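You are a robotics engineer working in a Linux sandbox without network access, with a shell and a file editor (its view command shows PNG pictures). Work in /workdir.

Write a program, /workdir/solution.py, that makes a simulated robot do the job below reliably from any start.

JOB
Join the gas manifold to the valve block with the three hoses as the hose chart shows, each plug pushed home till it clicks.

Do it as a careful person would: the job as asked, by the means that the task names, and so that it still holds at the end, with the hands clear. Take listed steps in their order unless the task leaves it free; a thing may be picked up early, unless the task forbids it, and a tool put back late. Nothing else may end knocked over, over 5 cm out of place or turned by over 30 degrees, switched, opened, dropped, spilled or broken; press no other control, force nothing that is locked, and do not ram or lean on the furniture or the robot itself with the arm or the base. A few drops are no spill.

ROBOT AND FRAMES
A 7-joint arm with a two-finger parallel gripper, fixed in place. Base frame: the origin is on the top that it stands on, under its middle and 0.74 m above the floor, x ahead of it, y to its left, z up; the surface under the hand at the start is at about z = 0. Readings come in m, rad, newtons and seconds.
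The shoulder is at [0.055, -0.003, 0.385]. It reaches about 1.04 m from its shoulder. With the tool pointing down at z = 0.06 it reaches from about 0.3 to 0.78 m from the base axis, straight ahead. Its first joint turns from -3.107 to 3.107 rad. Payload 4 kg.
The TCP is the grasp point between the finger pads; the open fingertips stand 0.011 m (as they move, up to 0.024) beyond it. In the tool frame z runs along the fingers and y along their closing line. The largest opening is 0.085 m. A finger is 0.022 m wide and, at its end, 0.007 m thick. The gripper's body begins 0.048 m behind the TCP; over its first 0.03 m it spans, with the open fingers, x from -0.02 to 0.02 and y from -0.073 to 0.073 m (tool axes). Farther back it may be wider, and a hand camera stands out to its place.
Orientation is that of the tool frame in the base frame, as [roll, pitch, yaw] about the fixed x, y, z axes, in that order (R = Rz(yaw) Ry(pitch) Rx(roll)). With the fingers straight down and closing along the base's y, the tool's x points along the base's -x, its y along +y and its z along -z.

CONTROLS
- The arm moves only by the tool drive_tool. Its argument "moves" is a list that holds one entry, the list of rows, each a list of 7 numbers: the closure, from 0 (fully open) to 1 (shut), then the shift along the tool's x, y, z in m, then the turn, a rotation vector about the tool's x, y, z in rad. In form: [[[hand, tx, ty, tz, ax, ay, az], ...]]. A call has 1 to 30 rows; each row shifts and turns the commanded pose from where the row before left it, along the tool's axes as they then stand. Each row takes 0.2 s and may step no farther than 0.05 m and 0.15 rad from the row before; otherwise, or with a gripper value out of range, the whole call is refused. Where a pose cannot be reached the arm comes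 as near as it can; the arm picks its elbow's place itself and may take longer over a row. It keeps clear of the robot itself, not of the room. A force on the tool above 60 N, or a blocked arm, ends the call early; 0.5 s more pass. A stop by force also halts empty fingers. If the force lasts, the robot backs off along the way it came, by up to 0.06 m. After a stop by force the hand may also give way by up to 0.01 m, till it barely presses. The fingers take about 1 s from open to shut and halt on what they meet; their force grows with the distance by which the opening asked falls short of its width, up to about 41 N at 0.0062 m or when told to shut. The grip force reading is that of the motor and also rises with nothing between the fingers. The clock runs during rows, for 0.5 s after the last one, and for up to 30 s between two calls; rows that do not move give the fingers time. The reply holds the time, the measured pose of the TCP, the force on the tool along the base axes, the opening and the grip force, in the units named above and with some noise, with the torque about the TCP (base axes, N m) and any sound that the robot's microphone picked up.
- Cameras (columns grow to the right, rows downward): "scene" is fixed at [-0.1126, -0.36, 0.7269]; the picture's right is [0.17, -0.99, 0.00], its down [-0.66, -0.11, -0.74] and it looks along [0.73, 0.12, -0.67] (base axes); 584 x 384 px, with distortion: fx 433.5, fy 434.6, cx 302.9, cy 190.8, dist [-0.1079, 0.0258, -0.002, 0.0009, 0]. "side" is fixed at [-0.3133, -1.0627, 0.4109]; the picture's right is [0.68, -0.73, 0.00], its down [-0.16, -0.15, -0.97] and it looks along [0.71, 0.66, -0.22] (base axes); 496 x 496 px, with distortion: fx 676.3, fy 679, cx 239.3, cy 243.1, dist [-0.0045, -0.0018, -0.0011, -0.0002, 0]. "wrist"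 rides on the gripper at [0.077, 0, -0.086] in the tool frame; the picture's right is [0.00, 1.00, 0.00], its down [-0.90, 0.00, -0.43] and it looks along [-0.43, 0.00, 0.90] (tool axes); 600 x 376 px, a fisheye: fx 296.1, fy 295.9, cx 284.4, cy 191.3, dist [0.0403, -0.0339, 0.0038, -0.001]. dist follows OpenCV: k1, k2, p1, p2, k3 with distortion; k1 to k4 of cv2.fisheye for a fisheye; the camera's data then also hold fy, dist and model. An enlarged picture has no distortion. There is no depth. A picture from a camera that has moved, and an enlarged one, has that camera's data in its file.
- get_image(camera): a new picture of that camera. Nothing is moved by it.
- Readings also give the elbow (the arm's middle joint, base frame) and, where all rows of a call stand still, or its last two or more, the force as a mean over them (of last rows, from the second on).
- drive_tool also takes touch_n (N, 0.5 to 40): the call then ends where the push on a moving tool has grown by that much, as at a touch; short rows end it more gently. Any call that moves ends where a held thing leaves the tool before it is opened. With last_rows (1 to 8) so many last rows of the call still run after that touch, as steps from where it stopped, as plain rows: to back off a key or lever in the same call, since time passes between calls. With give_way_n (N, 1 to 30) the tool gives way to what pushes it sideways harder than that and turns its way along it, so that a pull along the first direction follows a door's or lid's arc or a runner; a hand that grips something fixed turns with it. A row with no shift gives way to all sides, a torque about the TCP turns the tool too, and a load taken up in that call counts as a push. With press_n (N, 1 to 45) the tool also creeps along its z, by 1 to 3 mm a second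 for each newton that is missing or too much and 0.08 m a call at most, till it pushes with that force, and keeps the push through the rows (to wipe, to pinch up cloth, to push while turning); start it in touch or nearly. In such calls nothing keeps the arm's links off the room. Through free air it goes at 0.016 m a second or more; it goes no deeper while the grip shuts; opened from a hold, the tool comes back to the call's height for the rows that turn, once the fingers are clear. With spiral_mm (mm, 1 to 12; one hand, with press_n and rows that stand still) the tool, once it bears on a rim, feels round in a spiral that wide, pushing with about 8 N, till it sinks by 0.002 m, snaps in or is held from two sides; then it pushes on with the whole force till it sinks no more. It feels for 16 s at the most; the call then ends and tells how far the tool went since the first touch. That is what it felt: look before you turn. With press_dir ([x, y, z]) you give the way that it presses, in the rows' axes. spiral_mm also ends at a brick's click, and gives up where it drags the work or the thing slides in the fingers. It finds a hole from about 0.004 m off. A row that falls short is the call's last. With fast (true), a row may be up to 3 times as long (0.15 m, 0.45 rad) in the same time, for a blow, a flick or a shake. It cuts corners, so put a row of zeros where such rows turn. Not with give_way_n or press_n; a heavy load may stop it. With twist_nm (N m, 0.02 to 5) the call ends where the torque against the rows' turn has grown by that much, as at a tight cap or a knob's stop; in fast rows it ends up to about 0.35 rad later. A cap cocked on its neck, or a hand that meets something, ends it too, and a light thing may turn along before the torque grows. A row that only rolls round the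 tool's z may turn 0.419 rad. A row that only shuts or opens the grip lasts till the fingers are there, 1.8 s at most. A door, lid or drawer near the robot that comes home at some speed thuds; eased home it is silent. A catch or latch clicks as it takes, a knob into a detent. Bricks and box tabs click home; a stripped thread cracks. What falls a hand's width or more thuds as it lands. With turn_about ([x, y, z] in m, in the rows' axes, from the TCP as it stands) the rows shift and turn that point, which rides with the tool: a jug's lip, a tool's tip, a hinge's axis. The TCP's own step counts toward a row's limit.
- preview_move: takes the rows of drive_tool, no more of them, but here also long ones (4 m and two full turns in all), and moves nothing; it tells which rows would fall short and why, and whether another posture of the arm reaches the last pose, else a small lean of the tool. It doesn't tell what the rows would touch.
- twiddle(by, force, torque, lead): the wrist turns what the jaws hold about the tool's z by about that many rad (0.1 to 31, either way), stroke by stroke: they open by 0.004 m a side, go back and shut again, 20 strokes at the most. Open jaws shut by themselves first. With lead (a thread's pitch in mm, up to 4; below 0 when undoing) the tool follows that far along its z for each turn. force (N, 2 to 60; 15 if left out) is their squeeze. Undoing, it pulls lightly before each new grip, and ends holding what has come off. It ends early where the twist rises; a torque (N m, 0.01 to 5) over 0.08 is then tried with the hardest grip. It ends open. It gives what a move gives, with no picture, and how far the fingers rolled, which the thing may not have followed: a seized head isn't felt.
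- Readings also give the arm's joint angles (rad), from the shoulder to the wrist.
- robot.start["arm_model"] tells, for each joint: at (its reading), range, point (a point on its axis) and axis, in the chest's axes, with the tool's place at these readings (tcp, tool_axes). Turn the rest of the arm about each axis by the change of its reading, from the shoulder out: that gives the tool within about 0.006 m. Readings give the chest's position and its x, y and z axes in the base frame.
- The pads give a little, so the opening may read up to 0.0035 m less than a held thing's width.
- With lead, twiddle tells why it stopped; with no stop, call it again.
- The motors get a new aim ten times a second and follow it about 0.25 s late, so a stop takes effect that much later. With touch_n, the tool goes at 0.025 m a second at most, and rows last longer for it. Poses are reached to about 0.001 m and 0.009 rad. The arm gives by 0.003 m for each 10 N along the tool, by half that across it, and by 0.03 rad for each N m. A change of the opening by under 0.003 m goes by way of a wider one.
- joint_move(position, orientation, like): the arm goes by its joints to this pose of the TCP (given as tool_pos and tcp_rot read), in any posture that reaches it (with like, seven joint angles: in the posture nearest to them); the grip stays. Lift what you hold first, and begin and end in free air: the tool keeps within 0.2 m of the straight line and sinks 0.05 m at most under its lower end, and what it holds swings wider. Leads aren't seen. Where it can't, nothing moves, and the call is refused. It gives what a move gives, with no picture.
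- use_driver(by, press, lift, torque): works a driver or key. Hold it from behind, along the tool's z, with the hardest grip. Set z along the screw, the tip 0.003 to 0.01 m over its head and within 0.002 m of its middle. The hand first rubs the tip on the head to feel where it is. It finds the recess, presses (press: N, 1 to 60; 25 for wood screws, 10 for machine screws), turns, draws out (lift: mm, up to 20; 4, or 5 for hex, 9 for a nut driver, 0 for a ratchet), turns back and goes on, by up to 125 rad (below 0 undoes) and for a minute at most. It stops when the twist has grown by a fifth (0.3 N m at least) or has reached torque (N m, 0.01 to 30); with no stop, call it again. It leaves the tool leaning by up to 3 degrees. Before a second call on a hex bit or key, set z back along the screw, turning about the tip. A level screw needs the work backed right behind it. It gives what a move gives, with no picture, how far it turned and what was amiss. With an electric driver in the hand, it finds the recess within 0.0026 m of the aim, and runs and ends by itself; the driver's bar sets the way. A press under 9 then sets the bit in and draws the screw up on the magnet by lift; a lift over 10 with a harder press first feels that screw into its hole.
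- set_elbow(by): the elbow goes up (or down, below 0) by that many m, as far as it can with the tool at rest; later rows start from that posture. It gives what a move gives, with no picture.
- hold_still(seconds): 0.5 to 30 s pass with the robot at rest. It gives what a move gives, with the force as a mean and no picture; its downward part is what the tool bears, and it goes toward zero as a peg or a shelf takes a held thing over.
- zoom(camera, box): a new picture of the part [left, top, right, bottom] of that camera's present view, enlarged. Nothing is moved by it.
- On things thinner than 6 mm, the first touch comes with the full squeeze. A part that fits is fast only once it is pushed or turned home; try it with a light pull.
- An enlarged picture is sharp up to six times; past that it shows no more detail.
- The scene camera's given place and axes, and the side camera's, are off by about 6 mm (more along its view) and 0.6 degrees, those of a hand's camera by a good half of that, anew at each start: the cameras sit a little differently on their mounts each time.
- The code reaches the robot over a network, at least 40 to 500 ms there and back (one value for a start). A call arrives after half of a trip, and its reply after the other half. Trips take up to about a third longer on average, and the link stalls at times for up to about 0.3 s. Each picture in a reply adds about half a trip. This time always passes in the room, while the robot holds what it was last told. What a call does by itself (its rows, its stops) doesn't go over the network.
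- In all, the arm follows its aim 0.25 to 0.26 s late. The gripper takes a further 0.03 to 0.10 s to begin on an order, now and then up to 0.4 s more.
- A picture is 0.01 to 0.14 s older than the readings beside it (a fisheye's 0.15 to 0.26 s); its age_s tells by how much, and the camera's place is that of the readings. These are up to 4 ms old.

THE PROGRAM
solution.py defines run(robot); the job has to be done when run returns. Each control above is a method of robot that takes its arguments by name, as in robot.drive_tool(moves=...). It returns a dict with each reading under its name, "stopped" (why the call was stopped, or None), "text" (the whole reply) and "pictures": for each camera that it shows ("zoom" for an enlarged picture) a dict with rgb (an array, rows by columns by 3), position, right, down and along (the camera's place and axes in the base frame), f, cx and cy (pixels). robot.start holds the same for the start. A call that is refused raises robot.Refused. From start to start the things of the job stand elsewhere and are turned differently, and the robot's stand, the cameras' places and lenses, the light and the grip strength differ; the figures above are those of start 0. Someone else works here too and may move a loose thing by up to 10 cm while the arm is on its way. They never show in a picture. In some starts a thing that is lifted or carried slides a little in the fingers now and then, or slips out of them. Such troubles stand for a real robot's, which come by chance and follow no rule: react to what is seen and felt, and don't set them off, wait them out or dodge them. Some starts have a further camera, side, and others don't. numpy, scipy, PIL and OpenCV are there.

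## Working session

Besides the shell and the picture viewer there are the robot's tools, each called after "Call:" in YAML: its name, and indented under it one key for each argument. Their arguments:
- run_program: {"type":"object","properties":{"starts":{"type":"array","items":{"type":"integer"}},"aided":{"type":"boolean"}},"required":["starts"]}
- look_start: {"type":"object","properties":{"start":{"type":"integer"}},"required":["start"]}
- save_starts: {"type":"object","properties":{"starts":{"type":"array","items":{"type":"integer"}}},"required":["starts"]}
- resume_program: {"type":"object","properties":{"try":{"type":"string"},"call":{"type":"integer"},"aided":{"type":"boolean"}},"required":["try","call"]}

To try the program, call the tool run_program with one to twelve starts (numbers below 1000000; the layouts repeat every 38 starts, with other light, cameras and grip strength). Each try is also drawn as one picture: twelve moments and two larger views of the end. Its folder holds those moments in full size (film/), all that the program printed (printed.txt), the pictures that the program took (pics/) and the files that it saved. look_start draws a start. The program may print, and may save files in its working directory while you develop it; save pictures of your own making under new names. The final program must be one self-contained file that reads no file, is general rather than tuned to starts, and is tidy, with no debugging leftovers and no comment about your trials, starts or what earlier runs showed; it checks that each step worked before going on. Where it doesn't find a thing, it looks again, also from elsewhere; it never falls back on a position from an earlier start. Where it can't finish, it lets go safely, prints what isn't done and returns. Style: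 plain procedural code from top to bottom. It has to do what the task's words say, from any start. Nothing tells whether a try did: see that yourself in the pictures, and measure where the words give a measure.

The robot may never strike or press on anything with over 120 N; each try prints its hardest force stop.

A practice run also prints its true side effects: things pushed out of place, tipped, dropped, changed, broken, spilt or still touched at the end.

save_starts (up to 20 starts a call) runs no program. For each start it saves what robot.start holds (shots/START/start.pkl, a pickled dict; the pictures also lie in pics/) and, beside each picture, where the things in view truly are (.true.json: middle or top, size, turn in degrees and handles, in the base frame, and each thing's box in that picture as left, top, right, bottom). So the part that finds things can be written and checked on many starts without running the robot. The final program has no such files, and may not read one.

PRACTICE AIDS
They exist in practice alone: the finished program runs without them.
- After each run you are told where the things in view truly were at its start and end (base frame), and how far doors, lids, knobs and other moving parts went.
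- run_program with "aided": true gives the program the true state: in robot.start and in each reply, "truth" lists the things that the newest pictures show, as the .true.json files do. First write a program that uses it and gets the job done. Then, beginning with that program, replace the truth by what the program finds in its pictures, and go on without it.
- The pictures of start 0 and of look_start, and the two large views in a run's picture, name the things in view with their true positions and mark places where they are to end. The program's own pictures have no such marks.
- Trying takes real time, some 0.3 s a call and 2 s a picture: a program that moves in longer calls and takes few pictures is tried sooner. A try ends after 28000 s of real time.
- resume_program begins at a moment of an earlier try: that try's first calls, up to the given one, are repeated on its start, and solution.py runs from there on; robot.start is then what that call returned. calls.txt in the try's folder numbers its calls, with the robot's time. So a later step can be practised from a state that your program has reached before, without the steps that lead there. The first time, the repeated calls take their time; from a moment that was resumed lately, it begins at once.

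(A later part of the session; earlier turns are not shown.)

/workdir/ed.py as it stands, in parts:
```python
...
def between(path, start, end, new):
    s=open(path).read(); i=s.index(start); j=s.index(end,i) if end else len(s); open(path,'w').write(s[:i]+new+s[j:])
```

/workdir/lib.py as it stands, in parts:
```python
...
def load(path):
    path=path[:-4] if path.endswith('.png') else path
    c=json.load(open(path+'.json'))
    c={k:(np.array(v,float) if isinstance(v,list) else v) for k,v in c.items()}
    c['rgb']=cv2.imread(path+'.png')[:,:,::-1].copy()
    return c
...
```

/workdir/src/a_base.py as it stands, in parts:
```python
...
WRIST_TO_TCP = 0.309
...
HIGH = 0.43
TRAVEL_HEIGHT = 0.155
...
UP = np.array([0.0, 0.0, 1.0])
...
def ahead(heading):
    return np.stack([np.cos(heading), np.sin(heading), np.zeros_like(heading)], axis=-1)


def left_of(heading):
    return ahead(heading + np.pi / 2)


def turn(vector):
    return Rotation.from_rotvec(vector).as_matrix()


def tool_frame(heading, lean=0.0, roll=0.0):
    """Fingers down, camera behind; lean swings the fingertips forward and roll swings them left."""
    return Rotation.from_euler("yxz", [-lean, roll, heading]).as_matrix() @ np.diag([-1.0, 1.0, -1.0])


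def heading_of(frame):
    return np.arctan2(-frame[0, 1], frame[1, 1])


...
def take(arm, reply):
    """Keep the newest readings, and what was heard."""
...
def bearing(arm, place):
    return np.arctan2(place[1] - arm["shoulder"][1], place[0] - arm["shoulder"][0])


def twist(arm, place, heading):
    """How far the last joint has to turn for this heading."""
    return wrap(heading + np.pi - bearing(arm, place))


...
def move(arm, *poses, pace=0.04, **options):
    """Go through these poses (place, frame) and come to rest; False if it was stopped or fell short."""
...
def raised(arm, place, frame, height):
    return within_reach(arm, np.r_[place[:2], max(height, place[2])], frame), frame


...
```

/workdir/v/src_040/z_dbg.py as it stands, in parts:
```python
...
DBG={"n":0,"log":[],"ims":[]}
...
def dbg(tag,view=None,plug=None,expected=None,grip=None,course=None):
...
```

```bash
cd /workdir && cat src/d_plan.py; awk '($1>470 && $1<503) || ($1>728 && $1<852)' runs/040_start147/replies.txt | cut -c1-200
```

```text
# ---------------------------------------------------------------- choosing what to take, and how

def grip_at(spot, heading, lean, roll, opening, floor):
    """The grip with the pads on either side of a spot and the fingertips this far over the bench."""
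    frame = tool_frame(heading, lean, roll)
    height = floor - (hand_points(opening) @ frame.T)[:, 2].min()
    return {"place": spot + frame[:, 2] * (height - spot[2]) / frame[2, 2], "frame": frame, "opening": opening, "spot": spot}


def in_the_way(plug, course):
    """Where the plug's view shows hoses and plugs other than this end of this hose."""
    view, centre, nose = plug["view"], plug["centre"], plug["axes"][:, 0]
    scale = view["focal"][0] / ((centre - view["eye"]) @ view["axes"][:, 2])
    masks = {colour: np.uint8(view["maps"][colour] > 0.5) for colour in CHART}
    for colour, line, radius in ((plug["colour"], centre + np.outer((-0.008, 0.008), nose), 0.012),
                                 (plug["colour"], [centre] + [place for place, _ in course], 0.0045),
                                 ("yellow", centre + np.outer((-0.02, -0.016), nose), 0.007),
                                 ("yellow", centre + np.outer((0.016, 0.024), nose), 0.0055)):
        cv2.polylines(masks[colour], [np.int32(project(view, line))], False, 0, int(2 * radius * scale))
    disc = cv2.getStructuringElement(cv2.MORPH_ELLIPSE, (int(0.0012 * scale) * 2 + 1,) * 2)
    return np.float32(np.max([cv2.morphologyEx(mask, cv2.MORPH_OPEN, disc) for mask in masks.values()], axis=0))


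def crowding(view, mask, grip):
    """How much of a mask lies where the fingers come down, and how much just beside that."""
    heading, outside = heading_of(grip["frame"]), grip["opening"] / 2 + 0.008
    along, across = grid(np.linspace(-0.013, 0.013, 14), np.linspace(-outside - 0.012, outside + 0.012, 51)).T
    taken = sample(mask, project(view, grip["spot"] + np.outer(along, ahead(heading)) + np.outer(across, left_of(heading))))
    return taken[abs(across) <= outside].mean(), taken[abs(across) > outside].mean()


def usable(arm, bench, grip):
    return (reaches(arm, grip["place"], grip["frame"])
            and hand_clearance(bench, grip["place"], grip["frame"], grip["opening"]) > 0.002)


def grip_for_plugging(arm, bench, plug):
    """The best grip on the plug's body that leaves its nose free, with its cost and whether a hose covers that nose;
    None if there is none."""
    heading, grips = pointing(plug), []
    hand_heading = within_twist(arm, plug["centre"], heading)
    if abs(hand_heading - heading) > 0.25 or twist(arm, plug["centre"], hand_heading) > 1.3:
        return None
    mask = in_the_way(plug, hose_behind(plug, 0.06))
    by_nose = plug["centre"] + grid(np.linspace(0.016, 0.028, 5), (-0.008, 0, 0.008), (0,)) @ turn(heading * UP).T
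    covered = sample(mask, project(plug["view"], by_nose)).sum() > 1.5
    for (opening, aside), back, lean, roll in itertools.product(((0.036, 0), (0.027, 0), (0.032, 0.0025), (0.032, -0.0025)),
                                                                (0.0045, 0.01), (LEAN, 0.35), (0, 0.08, -0.08)):
        spot = plug["centre"] - back * ahead(heading) + aside * left_of(heading)
        grip = grip_at(spot, hand_heading, lean, roll, opening + 0.03 * abs(hand_heading - heading), 0.0013)
        if usable(arm, bench, grip):
            under, beside = crowding(plug["view"], mask, grip)
            cost = (20 * under + 0.5 * beside + 5 * (0.036 - opening) + 10 * (back - 0.0045)
                    + 0.5 * (lean - LEAN) + 1.5 * abs(roll))
            if under < 0.025:
                grips.append(dict(grip, cost=cost, covered=covered))
    return min(grips, key=lambda grip: grip["cost"], default=None)


def failures_near(bench, place, distance):
    return sum(apart(place, other) < distance for other in bench["failures"])


def holding_points(plug, course):
    """Where a plug and its hose can be held for a move: (spot, heading, thickness, how far behind the plug's centre)."""
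    heading = pointing(plug)
    parts = [(0.028, NOSE_RADIUS), (-0.027, FERRULE_RADII[0])] + [(along, BODY_RADIUS) for along in np.linspace(-0.016, 0.016, 5)]
    on_plug = [(plug["centre"] + along * ahead(heading), heading, 2 * radius, -along) for along, radius in parts]
    on_hose = [(*entry, 2 * HOSE_RADIUS, 0.006 * (index + 1) - FERRULE_END) for index, entry in enumerate(course)]
    return (on_plug if plug["fit"] > 0.4 else []) + on_hose[2:-2]


def grip_for_shifting(arm, bench, plug):
    """The best grip, anywhere on a plug or on the hose behind it, for moving the plug; None if there is none.
    Its "free" is the length of hose behind the fingers that no other hose lies across."""
    course = hose_behind(plug, 0.25)
    mask, grips, crossings = in_the_way(plug, course), [], [1.0]
    for spot, heading, thickness, overhang in holding_points(plug, course):
        if sample(mask, project(plug["view"], spot + np.outer((0, 0.003), ahead(heading)))).max() > 0.5:
            crossings.append(overhang)
        leans = (0, 0.12, -0.12) if overhang > 0.03 else (0, 0.2, -0.2, 0.4, -0.4)
        tried = failures_near(bench, spot, 0.012) + 0.3 * failures_near(bench, spot, 0.05)
        for end, play, lean, roll in itertools.product((0, np.pi), (0.016, 0.007), leans, (0, 0.12, -0.12)):
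            grip = grip_at(spot, heading + end, lean, roll, thickness + play, 0.0004 if overhang > 0.03 else 0.0013)
            swing = twist(arm, spot, heading + end) + wrap(bench["heading"] - heading)
            if usable(arm, bench, grip):
                under, beside = crowding(plug["view"], mask, grip)
                cost = (30 * under + 0.5 * beside + 7 * abs(overhang) + 15 * (0.016 - play) + 0.5 * abs(lean) + 2 * abs(roll)
                        + 0.02 * end + max(0, abs(swing) - TWIST_LIMIT) + tried)
                grips.append(dict(grip, cost=cost, heading=heading, thickness=thickness, overhang=overhang))
    best = min(grips, key=lambda grip: grip["cost"], default=None)
    return best and dict(best, free=min(at for at in crossings if at >= best["overhang"]) - best["overhang"])


def hose_between(first, second):
    """Places along a hose whose plugs lie like these two."""
    bulge, share = 0.25, np.linspace(0, 1, 60)[:, None]
    for _ in range(4):
        course = [first["centre"], *(end["centre"] - bulge * end["axes"][:, 0] for end in (first, second)), second["centre"]]
        while len(course) > 1:
            course = [this + share * (following - this) for this, following in zip(course, course[1:])]
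        bulge += HOSE_LENGTH - apart(course[0][1:], course[0][:-1]).sum()
    return course[0]


def lying_at(centre, partner):
    """How a plug that is left here comes to lie: pointing away from its hose's bend, and dragged toward it by a fixed partner."""
    forward, across = ahead(pointing(partner)), left_of(pointing(partner))
    bend = partner["centre"] - 0.24 * forward + np.clip(0.35 * (centre - partner["centre"]) @ across, -0.1, 0.1) * across
    heading = np.arctan2(centre[1] - bend[1], centre[0] - bend[0])
    dragged = 0 if is_loose(partner) else max(0, apart(centre, bend) - 0.23)
    return {"centre": centre - dragged * ahead(heading), "axes": turn(heading * UP)}


def partner_after(plug):
    """How the plug's partner will lie once the plug is home."""
    partner = plug["partner"]
    return lying_at(partner["centre"], seated(plug["port"])) if is_loose(partner) else partner


def hose_after(plug):
    return hose_between(seated(plug["port"]), partner_after(plug))


def others_than(bench, plug):
    return [other for other in bench["plugs"] if other["colour"] != plug["colour"]]


def threat(plug, other):
    """How surely plugging in one plug will lay its hose, or drag its partner, over another plug; from 0 to 1."""
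    near = apart(hose_after(plug), other["centre"]).min()
    if drags(plug):
        near = min(near, apart(partner_after(plug)["centre"], other["centre"]) / 2)
    return ramp(near, 0.04, 0.02)


def drags(plug):
    return apart(partner_after(plug)["centre"], plug["partner"]["centre"]) > 0.04


def looping(bench, plug, place):
    """How surely the hose crosses itself if the plug is brought to this place; from 0 to 1."""
    side = np.sign((plug["port"]["place"] - bench["middle"]) @ left_of(bench["heading"]))
    return ramp(side * (place - plug["partner"]["centre"]) @ left_of(bench["heading"]), 0.05, 0.01)


def knotting(bench, plug, place):
    """Whether bringing the plug to this place sweeps a loose end that lies on its hose past that end's seated partner."""
    for other in others_than(bench, plug):
        row = list([plug["centre"], other["centre"], other["partner"]["centre"], place] @ left_of(bench["heading"]))
        if other["colour"] in plug["under"] and not is_loose(other["partner"]) and sorted(row) in (row, row[::-1]):
            return True
    return False


def drawback(arm, bench, plug):
    """What speaks against taking this plug next: a poor grip, a long way, a loop, a knot, or a hose laid where plugs
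    lie or will lie."""
    grip, port = grip_for_plugging(arm, bench, plug), plug["port"]["place"]
    cost = (grip["cost"] if grip else 4.0) + failures_near(bench, plug["centre"], 0.012) + 4 * knotting(bench, plug, port)
    if is_loose(plug["partner"]):
        cost += 0.3 + 2 * apart(port, plug["centre"]) + 4.5 * looping(bench, plug, port)
    for other in others_than(bench, plug):
        cost += threat(plug, other) + (2.5 * threat(plug, partner_after(other)) if drags(other) else 0)
    return cost


def room_at(bench, colours, places):
    """How far each place is from the nearest hose of these colours in the last survey."""
    steps = np.arange(-0.5, 0.5, 0.002)
    cells = bench["middle"] + np.stack(np.broadcast_arrays(steps, steps[:, None], RESTING_HEIGHT), axis=-1)
    shown = [sample(view["maps"][colour], project(view, cells)) > 0.5 for view in bench["views"] for colour in colours]
    taken = cv2.morphologyEx(np.uint8(np.any(shown, axis=0)), cv2.MORPH_OPEN, np.ones((2, 2)))
    room = 0.002 * cv2.distanceTransform(1 - taken, cv2.DIST_L2, 3)
    return sample(room, ((places - bench["middle"])[..., :2] - steps[0]) / 0.002)


def clear_places(bench, plug):
    """Ways to lay the plug down, the best first: near its port, clear of the hoses as they lie and as they will lie,
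    not where that has just failed and, if its hose is pinned down, not across another hose."""
    colours, others, partner = [colour for colour in CHART if colour != plug["colour"]], others_than(bench, plug), plug["partner"]
    courses = [hose_between(*[seated(port) for port in bench["ports"] if port["colour"] == colour]) for colour in colours]
    courses = np.vstack(courses + [hose_after(other) for other in others]
                        + [partner["centre"] - np.outer(np.linspace(-0.02, 0.12, 15), partner["axes"][:, 0])])
    ways = [lying_at(bench["middle"] + aside * left_of(bench["heading"]) - out * ahead(bench["heading"]), partner)
            for aside, out in grid(np.arange(-0.3, 0.31, 0.01), np.arange(0.09, 0.25, 0.01))]
    spots = np.array([way["centre"] + np.outer((0.02, 0, -0.02), way["axes"][:, 0]) for way in ways])
    routes = np.linspace(plug["centre"], spots[:, 1], 60, axis=1)
    crosses = ((room_at(bench, colours, routes) < 0.004) & (apart(routes, plug["centre"]) > 0.02)).any(axis=1)
    for way, spot, room, across in zip(ways, spots, room_at(bench, colours, spots).min(axis=1), crosses):
        own = hose_between(partner, way)
        room_later = apart(courses[:, None], spot).min()
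        crowded = sum(apart(own, other["centre"]).min() < 0.03 for other in others)
        way["cost"] = (12 * max(0, 0.04 - room) + 8 * max(0, 0.055 - room_later) + 0.3 * crowded
                       + looping(bench, plug, way["centre"]) + knotting(bench, plug, way["centre"])
                       + 0.4 * max(0, abs(wrap(pointing(way) - bench["heading"])) - 0.6)
                       + 0.5 * apart(way["centre"], plug["centre"]) + 0.8 * apart(way["centre"], plug["port"]["place"])
                       + 0.3 * sum(apart(way["centre"], place) < 0.04 for place in bench["laid"])
                       + 0.6 * (across and plug.get("pinned", False)))
    return sorted(ways, key=lambda way: way["cost"])


def clear_pose(arm, bench, plug):
    """The hand's pose that sets the plug it has hold of down in the open, where it is easy to take."""
    for way in clear_places(bench, plug):
        rotation = turn((pointing(way) - pointing(plug)) * UP)
        frame, place = rotation @ arm["frame"], way["centre"] + rotation @ (arm["place"] - plug["centre"])
        place[2] = 0.001 - (hand_points(0.02) @ frame.T)[:, 2].min()
        later = grip_at(way["centre"], pointing(way), LEAN, 0, 0.036, 0.0013)
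        if (reaches(arm, place, frame) and hand_clearance(bench, place, frame, 0.036) > 0.005
                and reaches_easily(arm, later["place"], later["frame"])):
            dbg("clear cost %.2f pinned %s" % (way["cost"], plug.get("pinned")), None, dict(plug, **way))  #DBG
            bench["laid"].append(way["centre"])
            return place, frame
    return arm["place"], arm["frame"]


471.5 p[0.201, 0.575, 0.184] f[1.0, -0.0, -0.0] g0.0330 j[0.9, 1.05, -0.83, 1.17, 0.6, 1.19, -1.66] |  | None
473.3 p[0.29, 0.585, 0.276] f[0.0, 0.0, -1.0] g0.0853 j[1.05, 0.9, -0.66, 1.08, 0.83, 1.35, -1.72] |  | None
474.3 p[0.29, 0.585, 0.276] f[-0.0, 0.0, -0.0] g0.0853 j[1.06, 0.9, -0.66, 1.08, 0.83, 1.35, -1.72] |  | None
477.2 p[0.294, 0.324, 0.276] f[1.0, 0.0, 0.0] g0.0853 j[0.57, 0.41, -0.77, 2.0, 0.77, 0.9, -1.79] |  | None
478.2 p[0.294, 0.324, 0.276] f[0.0, -0.0, -0.0] g0.0853 j[0.57, 0.41, -0.77, 2.0, 0.77, 0.9, -1.79] |  | None
482.3 p[0.292, 0.249, 0.151] f[1.0, -0.0, -1.0] g0.0853 j[0.3, 0.6, -0.67, 2.47, 1.95, 0.36, -1.86] |  | None
483.3 p[0.292, 0.25, 0.151] f[1.0, 0.0, 0.0] g0.0853 j[0.3, 0.6, -0.67, 2.47, 1.95, 0.36, -1.86] |  | None
487.6 p[0.313, 0.213, 0.154] f[0.0, 0.0, -1.0] g0.0853 j[0.13, 0.55, -0.53, 2.46, 2.12, 0.12, -1.5] |  | None
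490.5 p[0.313, 0.215, 0.431] f[0.0, 1.0, 0.0] g0.0853 j[0.84, -0.14, 0.26, 1.95, 3.0, -1.08, -2.51] |  | None
496.7 p[0.266, 0.34, 0.552] f[0.0, 0.0, 1.0] g0.0853 j[0.45, -0.51, -0.3, 2.38, 1.52, -0.31, -1.73] |  | the arm was blocked (forearm on something outside); the commanded pose is now the measured one
500.3 p[0.313, 0.211, 0.151] f[-0.0, -0.0, -0.0] g0.0853 j[0.61, 0.49, 0.1, 2.49, 1.24, -0.24, -0.62] |  | None
501.2 p[0.313, 0.211, 0.151] f[0.0, 0.0, 0.0] g0.0853 j[0.61, 0.49, 0.1, 2.49, 1.24, -0.24, -0.62] |  | None
728.8 p[0.291, 0.586, 0.272] f[-1.0, 1.0, 0.0] g0.0852 j[1.19, 0.84, -0.32, 1.09, 0.57, 1.24, -1.6] |  | None
733.4 p[0.28, 0.265, 0.156] f[0.0, 1.0, 0.0] g0.0852 j[1.2, 0.5, 0.47, 2.48, 1.26, -0.29, -1.11] |  | None
734.3 p[0.28, 0.266, 0.156] f[-0.0, -0.0, -1.0] g0.0852 j[1.2, 0.5, 0.47, 2.48, 1.26, -0.29, -1.11] |  | None
740.2 p[0.303, 0.313, 0.092] f[-0.0, 0.0, -1.0] g0.0317 j[1.38, 0.94, 0.73, 1.84, 2.42, -0.88, -2.42] |  | None
743.0 p[0.306, 0.313, 0.431] f[0.0, -0.0, 0.0] g0.0317 j[1.6, 0.52, 1.16, 1.38, 2.77, -1.71, -2.63] |  | None
744.4 p[0.305, 0.314, 0.429] f[-0.0, 0.0, -1.0] g0.0317 j[1.59, 0.52, 1.15, 1.38, 2.76, -1.72, -2.63] |  | None
747.3 p[0.308, 0.314, 0.092] f[0.0, 0.0, 0.0] g0.0317 j[1.44, 0.99, 0.84, 1.83, 2.33, -0.95, -2.35] |  | None
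748.5 p[0.305, 0.314, 0.092] f[1.0, -1.0, 1.0] g0.0317 j[1.44, 0.98, 0.83, 1.84, 2.33, -0.94, -2.34] |  | None
749.4 p[0.305, 0.314, 0.092] f[-0.0, -0.0, 0.0] g0.0317 j[1.44, 0.98, 0.83, 1.84, 2.33, -0.94, -2.34] |  | None
752.8 p[0.304, 0.316, 0.05] f[0.0, 0.0, 0.0] g0.0317 j[1.41, 1.07, 0.78, 1.83, 2.26, -0.88, -2.32] |  | None
754.0 p[0.305, 0.314, 0.048] f[1.0, -0.0, 0.0] g0.0317 j[1.4, 1.06, 0.77, 1.84, 2.25, -0.87, -2.3] |  | None
755.8 p[0.305, 0.313, 0.025] f[-0.0, 1.0, 0.0] g0.0317 j[1.38, 1.11, 0.74, 1.83, 2.21, -0.84, -2.28] |  | None
756.9 p[0.306, 0.314, 0.027] f[0.0, 1.0, 0.0] g0.0317 j[1.38, 1.11, 0.74, 1.82, 2.22, -0.85, -2.28] |  | None
758.3 p[0.306, 0.314, 0.027] f[0.0, -0.0, 0.0] g0.0207 j[1.39, 1.11, 0.75, 1.82, 2.22, -0.84, -2.29] |  | None
766.6 p[0.246, 0.282, 0.062] f[0.0, 1.0, 0.0] g0.0207 j[1.44, 1.02, 0.87, 2.12, 1.92, -0.93, -2.83] |  | None
767.5 p[0.245, 0.282, 0.063] f[-0.0, 0.0, -0.0] g0.0207 j[1.44, 1.02, 0.88, 2.12, 1.92, -0.94, -2.83] |  | None
771.5 p[0.219, 0.286, 0.064] f[1.0, 1.0, 0.0] g0.0207 j[1.49, 1.0, 0.86, 2.17, 1.88, -0.91, -2.84] |  | None
772.7 p[0.22, 0.285, 0.063] f[0.0, 1.0, -0.0] g0.0207 j[1.49, 1.0, 0.86, 2.17, 1.88, -0.91, -2.85] |  | None
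777.5 p[0.2, 0.285, 0.064] f[2.0, -0.0, 1.0] g0.0207 j[1.58, 0.97, 0.84, 2.23, 1.83, -0.82, -2.87] | snap | stopped in row 5: it sank and bears again, or is held from two sides; the commanded pose is 
778.7 p[0.2, 0.285, 0.064] f[1.0, 1.0, 1.0] g0.0332 j[1.58, 0.97, 0.84, 2.23, 1.83, -0.82, -2.86] |  | None
779.8 p[0.2, 0.285, 0.083] f[-0.0, -0.0, -0.0] g0.0332 j[1.6, 0.92, 0.88, 2.23, 1.9, -0.84, -2.92] |  | None
784.8 p[0.2, 0.284, 0.184] f[0.0, -0.0, -1.0] g0.0332 j[1.84, 0.84, 1.33, 2.19, 2.14, -1.16, -3.06] |  | None
786.5 p[0.211, 0.285, 0.15] f[0.0, -0.0, -0.0] g0.0601 j[1.97, 0.96, 1.38, 2.29, 1.94, -1.02, -2.98] |  | None
787.5 p[0.211, 0.285, 0.15] f[-0.0, -0.0, -1.0] g0.0601 j[1.97, 0.96, 1.38, 2.29, 1.94, -1.02, -2.98] |  | None
792.1 p[0.211, 0.339, 0.148] f[-0.0, -0.0, 0.0] g0.0601 j[2.03, 1.24, 1.58, 2.13, 1.86, -1.38, -3.05] |  | None
793.1 p[0.211, 0.339, 0.149] f[-1.0, 0.0, -0.0] g0.0601 j[2.03, 1.24, 1.58, 2.13, 1.86, -1.38, -3.05] |  | None
797.9 p[0.203, 0.378, 0.17] f[-0.0, -0.0, 0.0] g0.0601 j[2.0, 1.56, 1.95, 2.05, 1.72, -1.88, -3.06] |  | stopped in row 4: the arm was blocked (forearm on something outside); the commanded pose is now
799.7 p[0.205, 0.376, 0.319] f[-0.0, -1.0, -1.0] g0.0601 j[1.95, 1.32, 2.19, 1.84, 1.98, -2.05, -3.06] |  | None
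800.9 p[0.206, 0.376, 0.324] f[0.0, 1.0, 0.0] g0.0601 j[1.95, 1.31, 2.19, 1.83, 1.99, -2.05, -3.06] |  | None
802.3 p[0.207, 0.384, 0.238] f[0.0, 1.0, -0.0] g0.0601 j[1.94, 1.52, 2.13, 1.93, 1.82, -2.05, -3.06] |  | None
803.3 p[0.207, 0.384, 0.238] f[1.0, 0.0, -0.0] g0.0601 j[1.94, 1.52, 2.13, 1.93, 1.82, -2.05, -3.06] |  | None
807.0 p[0.208, 0.385, 0.236] f[0.0, 0.0, 0.0] g0.0601 j[1.94, 1.52, 2.13, 1.93, 1.81, -2.05, -3.07] |  | None
808.1 p[0.206, 0.383, 0.286] f[0.0, 1.0, 0.0] g0.0601 j[1.95, 1.41, 2.17, 1.88, 1.91, -2.05, -3.06] |  | None
813.0 p[0.386, 0.423, 0.356] f[0.0, -0.0, -0.0] g0.0601 j[2.08, 1.5, 2.15, 2.06, 1.61, -1.18, -2.49] |  | the arm was blocked (upper arm on something outside); the commanded pose is now the measured o
815.2 p[0.297, 0.472, 0.277] f[-0.0, -1.0, 0.0] g0.0601 j[2.02, 1.56, 2.15, 1.73, 1.74, -1.64, -3.07] |  | stopped in row 5: the arm was blocked (forearm on something outside); the commanded pose is n
816.2 p[0.297, 0.473, 0.277] f[0.0, 1.0, -0.0] g0.0601 j[2.02, 1.56, 2.15, 1.73, 1.74, -1.64, -3.07] |  | None
820.1 p[0.289, 0.479, 0.287] f[0.0, -1.0, -0.0] g0.0601 j[2.01, 1.57, 2.2, 1.73, 1.71, -1.7, -3.07] |  | stopped in row 1: the arm was blocked (forearm on something outside); the commanded pose is now
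821.8 p[0.289, 0.479, 0.428] f[0.0, 0.0, -1.0] g0.0601 j[1.87, 1.4, 2.49, 1.46, 1.74, -2.0, -3.06] |  | None
823.1 p[0.289, 0.48, 0.428] f[1.0, -1.0, -1.0] g0.0601 j[1.84, 1.42, 2.54, 1.46, 1.7, -2.05, -3.06] |  | None
824.0 p[0.288, 0.48, 0.424] f[-0.0, -0.0, 0.0] g0.0601 j[1.84, 1.42, 2.53, 1.46, 1.7, -2.05, -3.06] |  | None
825.0 p[0.288, 0.48, 0.424] f[0.0, 1.0, 1.0] g0.0601 j[1.84, 1.42, 2.53, 1.46, 1.7, -2.05, -3.06] |  | None
828.4 p[0.288, 0.481, 0.42] f[0.0, -0.0, 0.0] g0.0601 j[1.84, 1.42, 2.52, 1.46, 1.7, -2.05, -3.06] |  | None
845.6 p[0.206, 0.608, 0.43] f[-0.0, -1.0, -1.0] g0.0601 j[1.36, 0.87, 0.08, 0.44, -0.04, 1.83, -1.32] |  | None
848.4 p[0.214, 0.629, 0.151] f[0.0, 0.0, 0.0] g0.0601 j[1.39, 1.03, 0.11, 0.99, -0.07, 1.1, -1.3] |  | None
849.3 p[0.214, 0.629, 0.151] f[-1.0, -0.0, -0.0] g0.0601 j[1.39, 1.03, 0.11, 0.99, -0.07, 1.1, -1.3] |  | None
```

```bash
cd /workdir && grep -l set_elbow -r v src *.py 2>/dev/null | head; grep -c "contorted" runs/0{34,35,40}_start*/log.txt | grep -v ":0"; grep -l "blocked" runs/0{3,4}*_start*/replies.txt; python3 - <<'E'
import pickle
s=pickle.load(open('shots/0/start.pkl','rb'))
print(s['arm_model'])
E
cat runs/040_start147/calls.txt | awk '$0 ~ /joint_move/' | cut -c1-250
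```

```text
runs/034_start106/log.txt:1
runs/034_start122/log.txt:1
runs/034_start126/log.txt:3
runs/035_start105/log.txt:2
runs/035_start107/log.txt:1
runs/040_start144/log.txt:1
runs/040_start147/log.txt:6
runs/040_start147/replies.txt
{'at': [-1.05523, 0.33161, 0.08273, 1.823, -0.03246, 0.98803, -1.99072], 'range': [[-3.05433, 3.05433], [-2.19911, 2.19911], [-3.05433, 3.05433], [0.03491, 2.53073], [-3.05433, 3.05433], [-2.04204, 2.04204], [-3.05433, 3.05433]], 'point': [[0.06, 0.0, -0.1283], [0.0553, -0.0027, 0.0], [0.0835, -0.0654, 0.199], [0.1231, -0.1222, 0.3977], [0.1998, -0.2785, 0.2829], [0.236, -0.3592, 0.2246], [0.2362, -0.3592, 0.0572]], 'axis': [[0.0, 0.0, 1.0], [0.87, 0.4931, 0.0], [-0.1605, 0.2832, -0.9455], [0.9056, 0.4234, -0.0269], [-0.3402, 0.7627, 0.55], [0.9133, 0.4073, 0.0001], [-0.0003, 0.0003, 1.0]], 'slides': [False, False, False, False, False, False, False], 'tcp': [0.2362, -0.3593, -0.0849], 'tool_axes': [[-1.0, 0.0005, -0.0003], [0.0005, 1.0, -0.0003], [0.0003, -0.0003, -1.0]]}
2 12.8 s joint_move
236 496.7 s joint_move
392 813.0 s joint_move
403 845.6 s joint_move
```

```bash
cd /workdir && ls runs/040_start147 | head -20; ls runs/040_start147/film; cat mk.py; cat v/b3.py; cat summ.py
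```

```text
calls.txt
d001.jpg
d002.jpg
d003.jpg
d004.jpg
d005.jpg
d006.jpg
d007.jpg
d008.jpg
d009.jpg
d010.jpg
d011.jpg
d012.jpg
d013.jpg
d014.jpg
d015.jpg
d016.jpg
d017.jpg
d018.jpg
d019.jpg
00_0s.png
01_56s.png
02_128s.png
03_237s.png
04_378s.png
05_586s.png
06_896s.png
07_1103s.png
08_1360s.png
09_1676s.png
10_2172s.png
11_2553s.png
"""python3 mk.py runs/NNN_startS body.py : a practice solution that goes on from a resumed moment with that try's bench."""
import sys,pickle,base64,glob,subprocess
from dev import *
d,body=sys.argv[1:3]
log,bench,a=pickle.load(open(d+'/data.pkl','rb'))
s=int(d.split('start')[1])
lens=a.pop('lens',None)
if lens is None:
    st=pickle.load(open(f'shots/{s}/start.pkl','rb'))
    lens=as_view(st['pictures']['wrist']); fr=Rotation.from_euler('xyz',st['tcp_rot']).as_matrix()
    lens=dict(lens,axes=fr.T@lens['axes'],rgb=np.zeros(lens['rgb'].shape,np.uint8))
import zlib
blob=base64.b64encode(zlib.compress(pickle.dumps((bench,a,lens,[(e[4],e[3]) for e in log if e[1]=='survey'])))).decode()
src=build()+open('src/z_dbg.py').read()+f'''
def resumed(robot,grip=0.0,home=None):
    import base64,zlib
    bench,a,lens,sv=pickle.loads(zlib.decompress(base64.b64decode("{blob}")))
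    arm=dict(a,robot=robot,grip=grip,heard="",lens=lens); DBG["arm"]=arm; DBG["bench"]=bench; take(arm,robot.start)
    bench["views"]=[]; bench["failures"]=[]; bench["plugs"]=[]; bench["cleared"]=[]; bench["laid"]=[]
    home=home or [f for t,f in sv if t>robot.start["time_s"]][0]
    for p,h in zip(bench["ports"],home): p["filled"]=bool(h); p["snags"]=0
    return arm,bench
'''+open(body).read()
open('solution.py','w').write(src); compile(src,'s','exec')
def run(robot):
    arm,bench=resumed(robot)
    for _ in range(9):
        if all(p["filled"] for p in bench["ports"]): break
        next_step(arm,bench)
    print([p["filled"] for p in bench["ports"]]); dbg_end()
import sys,glob,re,os
for d in sorted(glob.glob(f'runs/{sys.argv[1]}_start*'),key=lambda d:int(d.split('start')[1])):
    if len(sys.argv)>2 and d.split('start')[1] not in sys.argv[2:]: continue
    if not os.path.exists(d+'/log.txt'): print(d,'no log'); continue
    out=[]
    for l in open(d+'/log.txt'):
        w=l.split(); uv=re.search(r'uv\((\S+) (\S+)\) h(\S+)',l); uv='(%.2f,%.2f,%s)'%(float(uv[1]),float(uv[2]),uv[3]) if uv else ''
        if w[0]=='cal': continue
        if w[1]=='take': out.append(f'{w[2][:3]}>{w[4][:3]}{uv}')
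        elif w[1]=='park': out.append(f'PARK@{w[0]}:{w[4][:3]}{uv}')
        elif w[1]=='clear': out.append(f'to{uv}c{w[3]}')
        elif w[1]=='shift': out.append(f'SHIFT@{w[0]}:{w[6][:3]}{uv}o{w[5]}')
        elif w[1]=='failed:': out.append(f'FAILED@{w[0]}[{w[3]} {w[5]}]')
        elif w[1]=='covered': out.append('COV')
        elif w[1]=='second': out.append('2nd:'+''.join(w[2:]))
        elif w[1]=='perched': out.append('PERCH'+w[2])
        elif w[1]=='higher': out.append('HIGHER')
        elif w[1]=='slide': out.append('SLIDE')
        elif w[1]=='free': out.append('f'+w[2])
        elif w[1]=='hooked': out.append('HOOKED@'+w[0])
        elif w[1]=='hose': out.append('NOHOSE')
        elif w[1]=='contorted': out.append(f'cont@{w[0]}')
        elif w[1]=='course': out.append('COURSE'+w[2])
        elif w[1]=='push' and w[4]=='False': out.append(f'NOCLICK{w[6]}')
        elif w[1]=='port' and (float(w[5])>=1 or float(w[11])<0.4): out.append(f'out{w[5]}/{w[11]}')
        elif w[1]=='*':
            if 'pop' in l: out.append('POP@'+w[0])
            if 'thud' in l: out.append('THUD@'+w[0])
            if 'short' in l: out.append('short@'+w[0])
            if '60' in l.split('|')[1] or 'block' in l: out.append('HARD@'+w[0])
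            elif 'changed by' in l: out.append('touch@'+w[0])
    print(d[5:],' '.join(out))
```

```bash
cd /workdir && ls runs/040_start147/*.png runs/040*147*.png 2>/dev/null; python3 - <<'E'
import cv2,numpy as np
ims=[cv2.imread(f'runs/040_start147/film/{n}') for n in ('00_0s.png','05_586s.png','06_896s.png','04_378s.png')]
print(ims[0].shape)
im=np.vstack([np.hstack(ims[:2]),np.hstack(ims[2:])])
s=1400/im.shape[1]
cv2.imwrite('v/m.png',cv2.resize(im,None,fx=s,fy=s,interpolation=cv2.INTER_AREA))
E
for f in runs/034_start106 runs/034_start122 runs/034_start126 runs/035_start105 runs/035_start107 runs/040_start144; do echo $f; grep -B1 -A1 contorted $f/log.txt | cut -c1-140; done
```

```text
runs/040_start147/film.png
(400, 640, 3)
runs/034_start106
325 park cost 0.27 blue uv(0.167 0.102) h10 fit 0.67 #18
330 contorted [-0.48, 1.464, -1.049, 0.513, 0.862, 1.47, -1.339] twist -1.19
342 hover blue uv(0.167 0.102) h10 fit 0.72 #19
runs/034_start122
294 survey 4 (6 views) yel(0.02 0.08) l0.93 c3.2 blu(0.17 0.09) l0.78 c1.3 blu(0.26 0.06) l0.66 c9.1
297 contorted [1.456, 1.307, 0.977, 0.635, -0.634, 1.396, -1.393] twist -1.51
306 close l0.99 0.62/0.51 blue uv(0.169 0.093) h20 fit 0.62 #13
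runs/034_start126
149 take black to NITROGEN cost 0.00 open 0.036 black uv(-0.285 0.085) h39 fit 0.67 #10
155 contorted [-1.155, 0.822, 0.695, 2.232, 2.258, -0.641, -2.278] twist -0.06
164 hover black uv(-0.286 0.085) h38 fit 0.73 #11
--
200 push NITROGEN clicked True left -0.3: stopped in row 5: it sank and bears agai
209 contorted [-0.314, 1.218, 1.958, 2.021, 2.039, -1.445, -3.054] twist -0.98
   218 *  | None | f0 6, 7 at its end (1 is at the shoulder); short by 0.022 m and 0.0 rad) joints allow a turn about the tool's z of: [0.0,
218 contorted [-0.529, 1.632, 2.363, 1.864, 1.749, -2.046, -3.06] twist -1.05
   219 *  | None | f1 6, 7 at its end (1 is at the shoulder); short by 0.04 m and 0.0 rad) joints allow a turn about the tool's z of: [0.0, 
runs/035_start105
1451 survey 29 (2 views) yel(0.08 0.12) l1.00 c4.0
1459 contorted [-0.113, 1.41, -1.042, 0.415, 0.894, 1.785, 2.695] twist 2.87
   1463 *  | None | f1 nt 6 at its end (1 is at the shoulder); short by 0.023 m and 0.0 rad) joints allow a turn about the tool's z of: [5.9
--
   1651 *  | stopped in row 18: the force on the tool changed by as much as was ask | f2 
1660 contorted [0.37, 1.332, 0.916, 0.464, -0.855, 1.517, -1.581] twist -1.78
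1669 port tint 0.05 out -2.6 yellow uv(0.174 0.010) h-3 fit 0.17 #82
runs/035_start107
52 survey 1 (6 views) yel(-0.02 0.04) l1.00 c2.8 yel(-0.12 0.04) l1.00 c1.5 bla(-0.11 0.11) l0.94 c4.7 bla(-0.21 0.12) l0.96 c7.0 blu(0.19 0
54 contorted [1.449, 1.347, 1.016, 0.501, -0.7, 1.627, -1.936] twist -2.06
63 close l1.00 0.57/0.47 blue uv(0.190 0.041) h-7 fit 0.57 #1
runs/040_start144
329 close l1.00 0.65/0.52 blue uv(0.209 0.126) h-71 fit 0.65 #21
336 contorted [-0.461, 0.515, -0.321, 2.464, 1.883, 0.298, -2.314] twist -0.34
344 close l0.46 0.54/0.48 yellow uv(-0.158 0.102) h55 fit 0.54 #22
```

View /workdir/v/m.png

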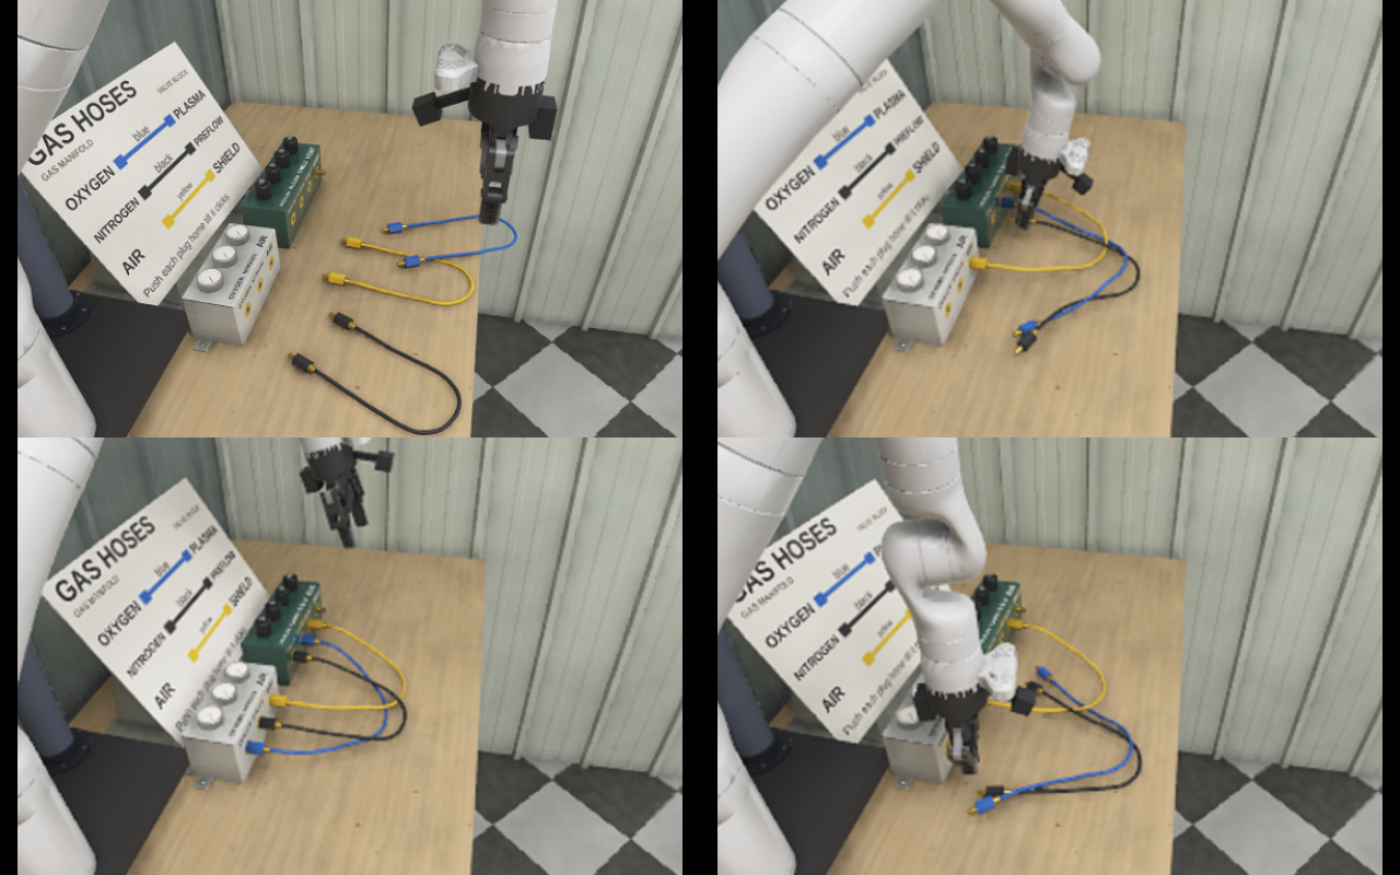

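```bash
cd /workdir && cat > t20.py <<'E'
import glob,re,pickle,numpy as np,ast
from scipy.spatial.transform import Rotation as R
m=pickle.load(open('shots/0/start.pkl','rb'))['arm_model']
at=np.array(m['at']);P=np.array(m['point']);A=np.array(m['axis']);A/=np.linalg.norm(A,axis=1)[:,None]
def fk(q):
    Rm=np.eye(3);t=np.zeros(3);pts=[]
    for i in range(7):
        pts.append(Rm@P[i]+t)
        r=R.from_rotvec(A[i]*(q[i]-at[i])).as_matrix()
        t=t+Rm@(P[i]-r@P[i]);Rm=Rm@r
    return np.array(pts),Rm@np.array(m['tcp'])+t,Rm@np.array(m['tool_axes']).T
def nominal(w,z):
    d=np.linalg.norm(w);r=np.hypot(*w[:2]);out=np.r_[w[:2]/r,0]
    el=np.arctan2(w[2],r); b=np.arccos(np.clip((0.314**2+d*d-0.421**2)/(2*0.314*d),-1,1))
    fe=el-b
    f=np.cos(fe)*out+np.sin(fe)*np.array([0,0,1]); inn=np.sin(fe)*out-np.cos(fe)*np.array([0,0,1])
    return d,np.arctan2(z@inn,z@f),z@np.cross(f,inn)
if __name__=='__main__':
  for d in sorted(glob.glob('runs/03[45]_start*')+glob.glob('runs/040_start*')):
    try: L=open(d+'/replies.txt').read().splitlines()
    except: continue
    rows=[]
    for l in L:
        q=np.array(ast.literal_eval(re.search(r' j(\[.*?\])',l)[1])); pts,tcp,ax=fk(q)
        rows.append((float(l.split()[0]),*nominal(pts[5]-pts[1],ax[:,2]),*q,tcp[2]+0.385,pts[3][2]+.385))
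    r=np.array(rows); i=r[:,2].argmin()
    print(d[5:],'min bend %.2f side %.2f d %.2f t%.0f z%.2f'%(r[i,2],r[i,3],r[i,1],r[i,0],r[i,11]),'n<.3:',(r[:,2]<0.3).sum(),'| j6min %.2f |j5|max %.2f |j3|max %.2f elbow min %.2f j2min %.2f'%(r[:,9].min(),abs(r[:,8]).max(),abs(r[:,6]).max(),r[:,12].min(),r[:,5].min()))
E
python3 t20.py
```

```text
034_start100 min bend 0.09 side -0.25 d 0.29 t287 z0.16 n<.3: 13 | j6min 0.18 |j5|max 1.04 |j3|max 1.20 elbow min 0.48 j2min 0.47
034_start104 min bend 0.04 side 0.15 d 0.39 t106 z0.02 n<.3: 15 | j6min 0.05 |j5|max 0.66 |j3|max 0.42 elbow min 0.47 j2min 0.47
034_start106 min bend -0.06 side 0.20 d 0.32 t132 z0.03 n<.3: 26 | j6min -0.06 |j5|max 1.64 |j3|max 1.21 elbow min 0.44 j2min 0.00
034_start115 min bend -0.12 side -0.11 d 0.26 t219 z0.15 n<.3: 8 | j6min -0.21 |j5|max 1.04 |j3|max 0.80 elbow min 0.46 j2min -0.04
034_start117 min bend -0.14 side 0.03 d 0.33 t375 z0.02 n<.3: 19 | j6min -0.16 |j5|max 0.88 |j3|max 0.59 elbow min 0.44 j2min -0.08
034_start120 min bend -0.02 side -0.22 d 0.26 t191 z0.15 n<.3: 14 | j6min -0.04 |j5|max 1.20 |j3|max 0.82 elbow min 0.44 j2min 0.01
034_start121 min bend -0.03 side -0.20 d 0.26 t197 z0.15 n<.3: 4 | j6min -0.06 |j5|max 1.04 |j3|max 0.67 elbow min 0.47 j2min 0.45
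034_start122 min bend -0.21 side 0.12 d 0.32 t163 z0.03 n<.3: 37 | j6min 0.17 |j5|max 1.92 |j3|max 1.40 elbow min 0.47 j2min 0.48
034_start126 min bend -0.11 side -0.02 d 0.26 t148 z0.15 n<.3: 18 | j6min -2.05 |j5|max 2.77 |j3|max 2.40 elbow min 0.36 j2min 0.32
034_start128 min bend 0.04 side 0.20 d 0.33 t227 z0.06 n<.3: 27 | j6min 0.05 |j5|max 0.82 |j3|max 1.51 elbow min 0.48 j2min 0.42
034_start96 min bend -0.11 side -0.03 d 0.26 t194 z0.15 n<.3: 6 | j6min -0.13 |j5|max 0.66 |j3|max 0.50 elbow min 0.46 j2min 0.31
034_start98 min bend -0.10 side 0.03 d 0.26 t148 z0.16 n<.3: 13 | j6min -0.19 |j5|max 1.09 |j3|max 0.98 elbow min 0.44 j2min 0.26
035_start101 min bend -0.09 side -0.16 d 0.26 t254 z0.15 n<.3: 2 | j6min -0.17 |j5|max 1.09 |j3|max 0.61 elbow min 0.43 j2min 0.25
035_start103 min bend -0.14 side 0.00 d 0.36 t300 z0.03 n<.3: 12 | j6min -0.19 |j5|max 1.12 |j3|max 0.58 elbow min 0.43 j2min 0.44
035_start105 min bend -0.14 side 0.15 d 0.33 t180 z0.03 n<.3: 33 | j6min -0.14 |j5|max 1.51 |j3|max 1.32 elbow min 0.44 j2min 0.33
035_start107 min bend 0.12 side 0.17 d 0.37 t102 z0.06 n<.3: 22 | j6min 0.14 |j5|max 1.07 |j3|max 1.20 elbow min 0.43 j2min 0.48
035_start109 min bend -0.09 side 0.09 d 0.27 t295 z0.15 n<.3: 26 | j6min -0.01 |j5|max 1.71 |j3|max 1.74 elbow min 0.45 j2min -0.06
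035_start116 min bend -0.01 side -0.07 d 0.36 t331 z0.03 n<.3: 23 | j6min -0.01 |j5|max 1.10 |j3|max 1.52 elbow min 0.42 j2min -0.74
035_start118 min bend -0.02 side -0.10 d 0.30 t262 z0.15 n<.3: 18 | j6min -0.02 |j5|max 1.32 |j3|max 0.90 elbow min 0.47 j2min 0.09
035_start123 min bend -0.06 side -0.14 d 0.26 t145 z0.16 n<.3: 6 | j6min -0.10 |j5|max 1.01 |j3|max 0.57 elbow min 0.43 j2min 0.33
035_start127 min bend 0.02 side -0.24 d 0.27 t241 z0.15 n<.3: 9 | j6min 0.05 |j5|max 1.15 |j3|max 0.71 elbow min 0.47 j2min 0.48
035_start129 min bend -0.08 side -0.13 d 0.27 t342 z0.15 n<.3: 8 | j6min -0.11 |j5|max 0.86 |j3|max 0.98 elbow min 0.44 j2min 0.38
035_start131 min bend 0.12 side 0.12 d 0.31 t217 z0.06 n<.3: 11 | j6min 0.14 |j5|max 0.88 |j3|max 0.85 elbow min 0.47 j2min 0.26
035_start132 min bend -0.36 side 0.09 d 0.28 t153 z0.03 n<.3: 40 | j6min -0.39 |j5|max 1.10 |j3|max 0.60 elbow min 0.45 j2min 0.34
040_start134 min bend -0.11 side -0.00 d 0.26 t192 z0.15 n<.3: 6 | j6min -0.13 |j5|max 0.62 |j3|max 0.39 elbow min 0.48 j2min 0.41
040_start138 min bend 0.06 side -0.24 d 0.28 t335 z0.15 n<.3: 11 | j6min 0.06 |j5|max 0.78 |j3|max 1.12 elbow min 0.49 j2min 0.32
040_start143 min bend -0.13 side 0.15 d 0.33 t195 z0.03 n<.3: 20 | j6min -0.13 |j5|max 0.73 |j3|max 1.09 elbow min 0.48 j2min 0.33
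040_start144 min bend -0.09 side -0.13 d 0.26 t336 z0.15 n<.3: 23 | j6min -0.04 |j5|max 1.88 |j3|max 2.01 elbow min 0.43 j2min -0.02
040_start147 min bend -0.18 side -0.00 d 0.28 t400 z0.02 n<.3: 56 | j6min -2.05 |j5|max 3.00 |j3|max 2.54 elbow min 0.38 j2min -0.51
040_start154 min bend 0.02 side 0.18 d 0.38 t216 z0.03 n<.3: 21 | j6min 0.03 |j5|max 1.40 |j3|max 0.77 elbow min 0.42 j2min 0.34
040_start161 min bend -0.11 side -0.12 d 0.26 t167 z0.15 n<.3: 4 | j6min -0.19 |j5|max 0.98 |j3|max 0.54 elbow min 0.43 j2min 0.44
040_start165 min bend 0.01 side -0.24 d 0.26 t260 z0.15 n<.3: 7 | j6min 0.02 |j5|max 1.12 |j3|max 0.64 elbow min 0.45 j2min 0.33
040_start167 min bend -0.09 side -0.14 d 0.26 t151 z0.15 n<.3: 6 | j6min -0.10 |j5|max 0.84 |j3|max 0.78 elbow min 0.43 j2min 0.31
040_start169 min bend 0.14 side 0.13 d 0.32 t246 z0.06 n<.3: 13 | j6min 0.16 |j5|max 0.95 |j3|max 1.03 elbow min 0.50 j2min 0.26
040_start170 min bend -0.35 side 0.09 d 0.29 t132 z0.03 n<.3: 30 | j6min -0.38 |j5|max 1.11 |j3|max 0.54 elbow min 0.45 j2min 0.34
```

```bash
cd /workdir && python3 - <<'E'
from ed import *
between('src/a_base.py','def go_upright','def set_opening','''def joint_move(arm, place, frame, posture):
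    """Go to a pose by the joints, into the posture nearest to the given one; by a straight line if that is refused."""
    try:
        take(arm, arm["robot"].joint_move(position=place.tolist(), like=[float(angle) for angle in posture],
                                          orientation=Rotation.from_matrix(frame).as_euler("xyz").tolist()))
    except arm["robot"].Refused:
        dbg("refused")  #DBG
        move(arm, (place, frame))


def go_upright(arm, place, frame):
    """Go high over the chart to a pose, into the posture with the elbow on top."""
    if arm["place"][2] < HIGH - 0.01:
        move(arm, raised(arm, arm["place"], arm["frame"], HIGH))
    posture = [bearing(arm, place), 0.4, 0.0, 1.4, 0.0, 1.3, twist(arm, place, heading_of(frame))]
    joint_move(arm, *raised(arm, place, frame, HIGH), posture)
    move(arm, raised(arm, place, frame, TRAVEL_HEIGHT), (place, frame))


def contorted(arm):
    """Whether the elbow has sunk to one side or the wrist has flipped over."""
    joints = arm["now"]["joint angles"]
    sunk = abs(joints[2]) > 0.9 and arm["now"]["elbow"][2] < 0.5
    return sunk or abs(joints[6] - twist(arm, arm["place"], heading_of(arm["frame"]))) > 1.9


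def unwind(arm):
    """Bring the elbow back on top and the wrist back over. That is done with the hand in line with the forearm,
    where the wrist's joints can turn against each other without swinging it."""
    dbg("contorted %s twist %.2f" % (arm["now"]["joint angles"], twist(arm, arm["place"], heading_of(arm["frame"]))))  #DBG
    outward = bearing(arm, arm["place"])
    twisted = np.clip(twist(arm, arm["place"], heading_of(arm["frame"])), -2, 2)
    frame = turn(-0.66 * left_of(outward)) @ tool_frame(outward + twisted - np.pi)
    place = arm["shoulder"] + 0.3 * ahead(outward) + 0.16 * UP + WRIST_TO_TCP * frame[:, 2]
    move(arm, raised(arm, arm["place"], arm["frame"], TRAVEL_HEIGHT), (place, frame))
    joint_move(arm, place, frame, [outward, 0.25, 0.0, 2.18, 0.0, 0.0, twisted])


def travel(arm, place, frame):
    """Take the empty hand to a pose by way of a height that clears the blocks; False if it doesn't get there."""
    for _ in range(2):
        if contorted(arm):
            unwind(arm)
        height = max(TRAVEL_HEIGHT, min(place[2], arm["place"][2]))
        poses = [(place, frame)]
        if place[2] < height - 0.005:
            poses.insert(0, raised(arm, place, frame, height))
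        if arm["place"][2] < height - 0.005:
            poses.insert(0, raised(arm, arm["place"], arm["frame"], height))
        arrived = move(arm, *poses)
        if not contorted(arm):
            break
    return arrived


''')
E
cat ed.py; grep -n "def set_opening" src/a_base.py; sed -n 228,240p runs/040_start147/calls.txt; awk '$2>730 && $2<805' runs/040_start147/calls.txt | tr '\n' ';'
```

```text
def sub(path, old, new):
    s=open(path).read(); assert s.count(old)==1,(path,old[:60],s.count(old)); open(path,'w').write(s.replace(old,new))
def between(path, start, end, new):
    s=open(path).read(); i=s.index(start); j=s.index(end,i) if end else len(s); open(path,'w').write(s[:i]+new+s[j:])
239:def set_opening(arm, width):
228 477.2 s drive_tool
229 478.2 s drive_tool
230 478.5 s zoom
231 482.3 s drive_tool
232 483.3 s drive_tool
233 483.6 s zoom
234 487.6 s drive_tool
235 490.5 s drive_tool
236 496.7 s joint_move
237 500.3 s drive_tool
238 501.2 s drive_tool
239 501.5 s zoom
240 506.5 s drive_tool
354 733.4 s drive_tool;355 734.3 s drive_tool;356 734.6 s zoom;357 740.2 s drive_tool;358 743.0 s drive_tool;359 744.4 s drive_tool;360 747.3 s drive_tool;361 748.5 s drive_tool;362 749.4 s drive_tool;363 749.7 s zoom;364 752.8 s drive_tool;365 754.0 s drive_tool;366 755.8 s drive_tool;367 756.9 s drive_tool;368 758.3 s drive_tool;369 766.6 s drive_tool;370 767.5 s drive_tool;371 767.8 s zoom;372 771.5 s drive_tool;373 772.7 s drive_tool;374 777.5 s drive_tool;375 778.7 s drive_tool;376 779.8 s drive_tool;377 784.8 s drive_tool;378 786.5 s drive_tool;379 787.5 s drive_tool;380 787.8 s zoom;381 792.1 s drive_tool;382 793.1 s drive_tool;383 793.4 s zoom;384 797.9 s drive_tool;385 799.7 s drive_tool;386 800.9 s drive_tool;387 802.3 s drive_tool;388 803.3 s drive_tool;389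 803.5 s zoom;
```

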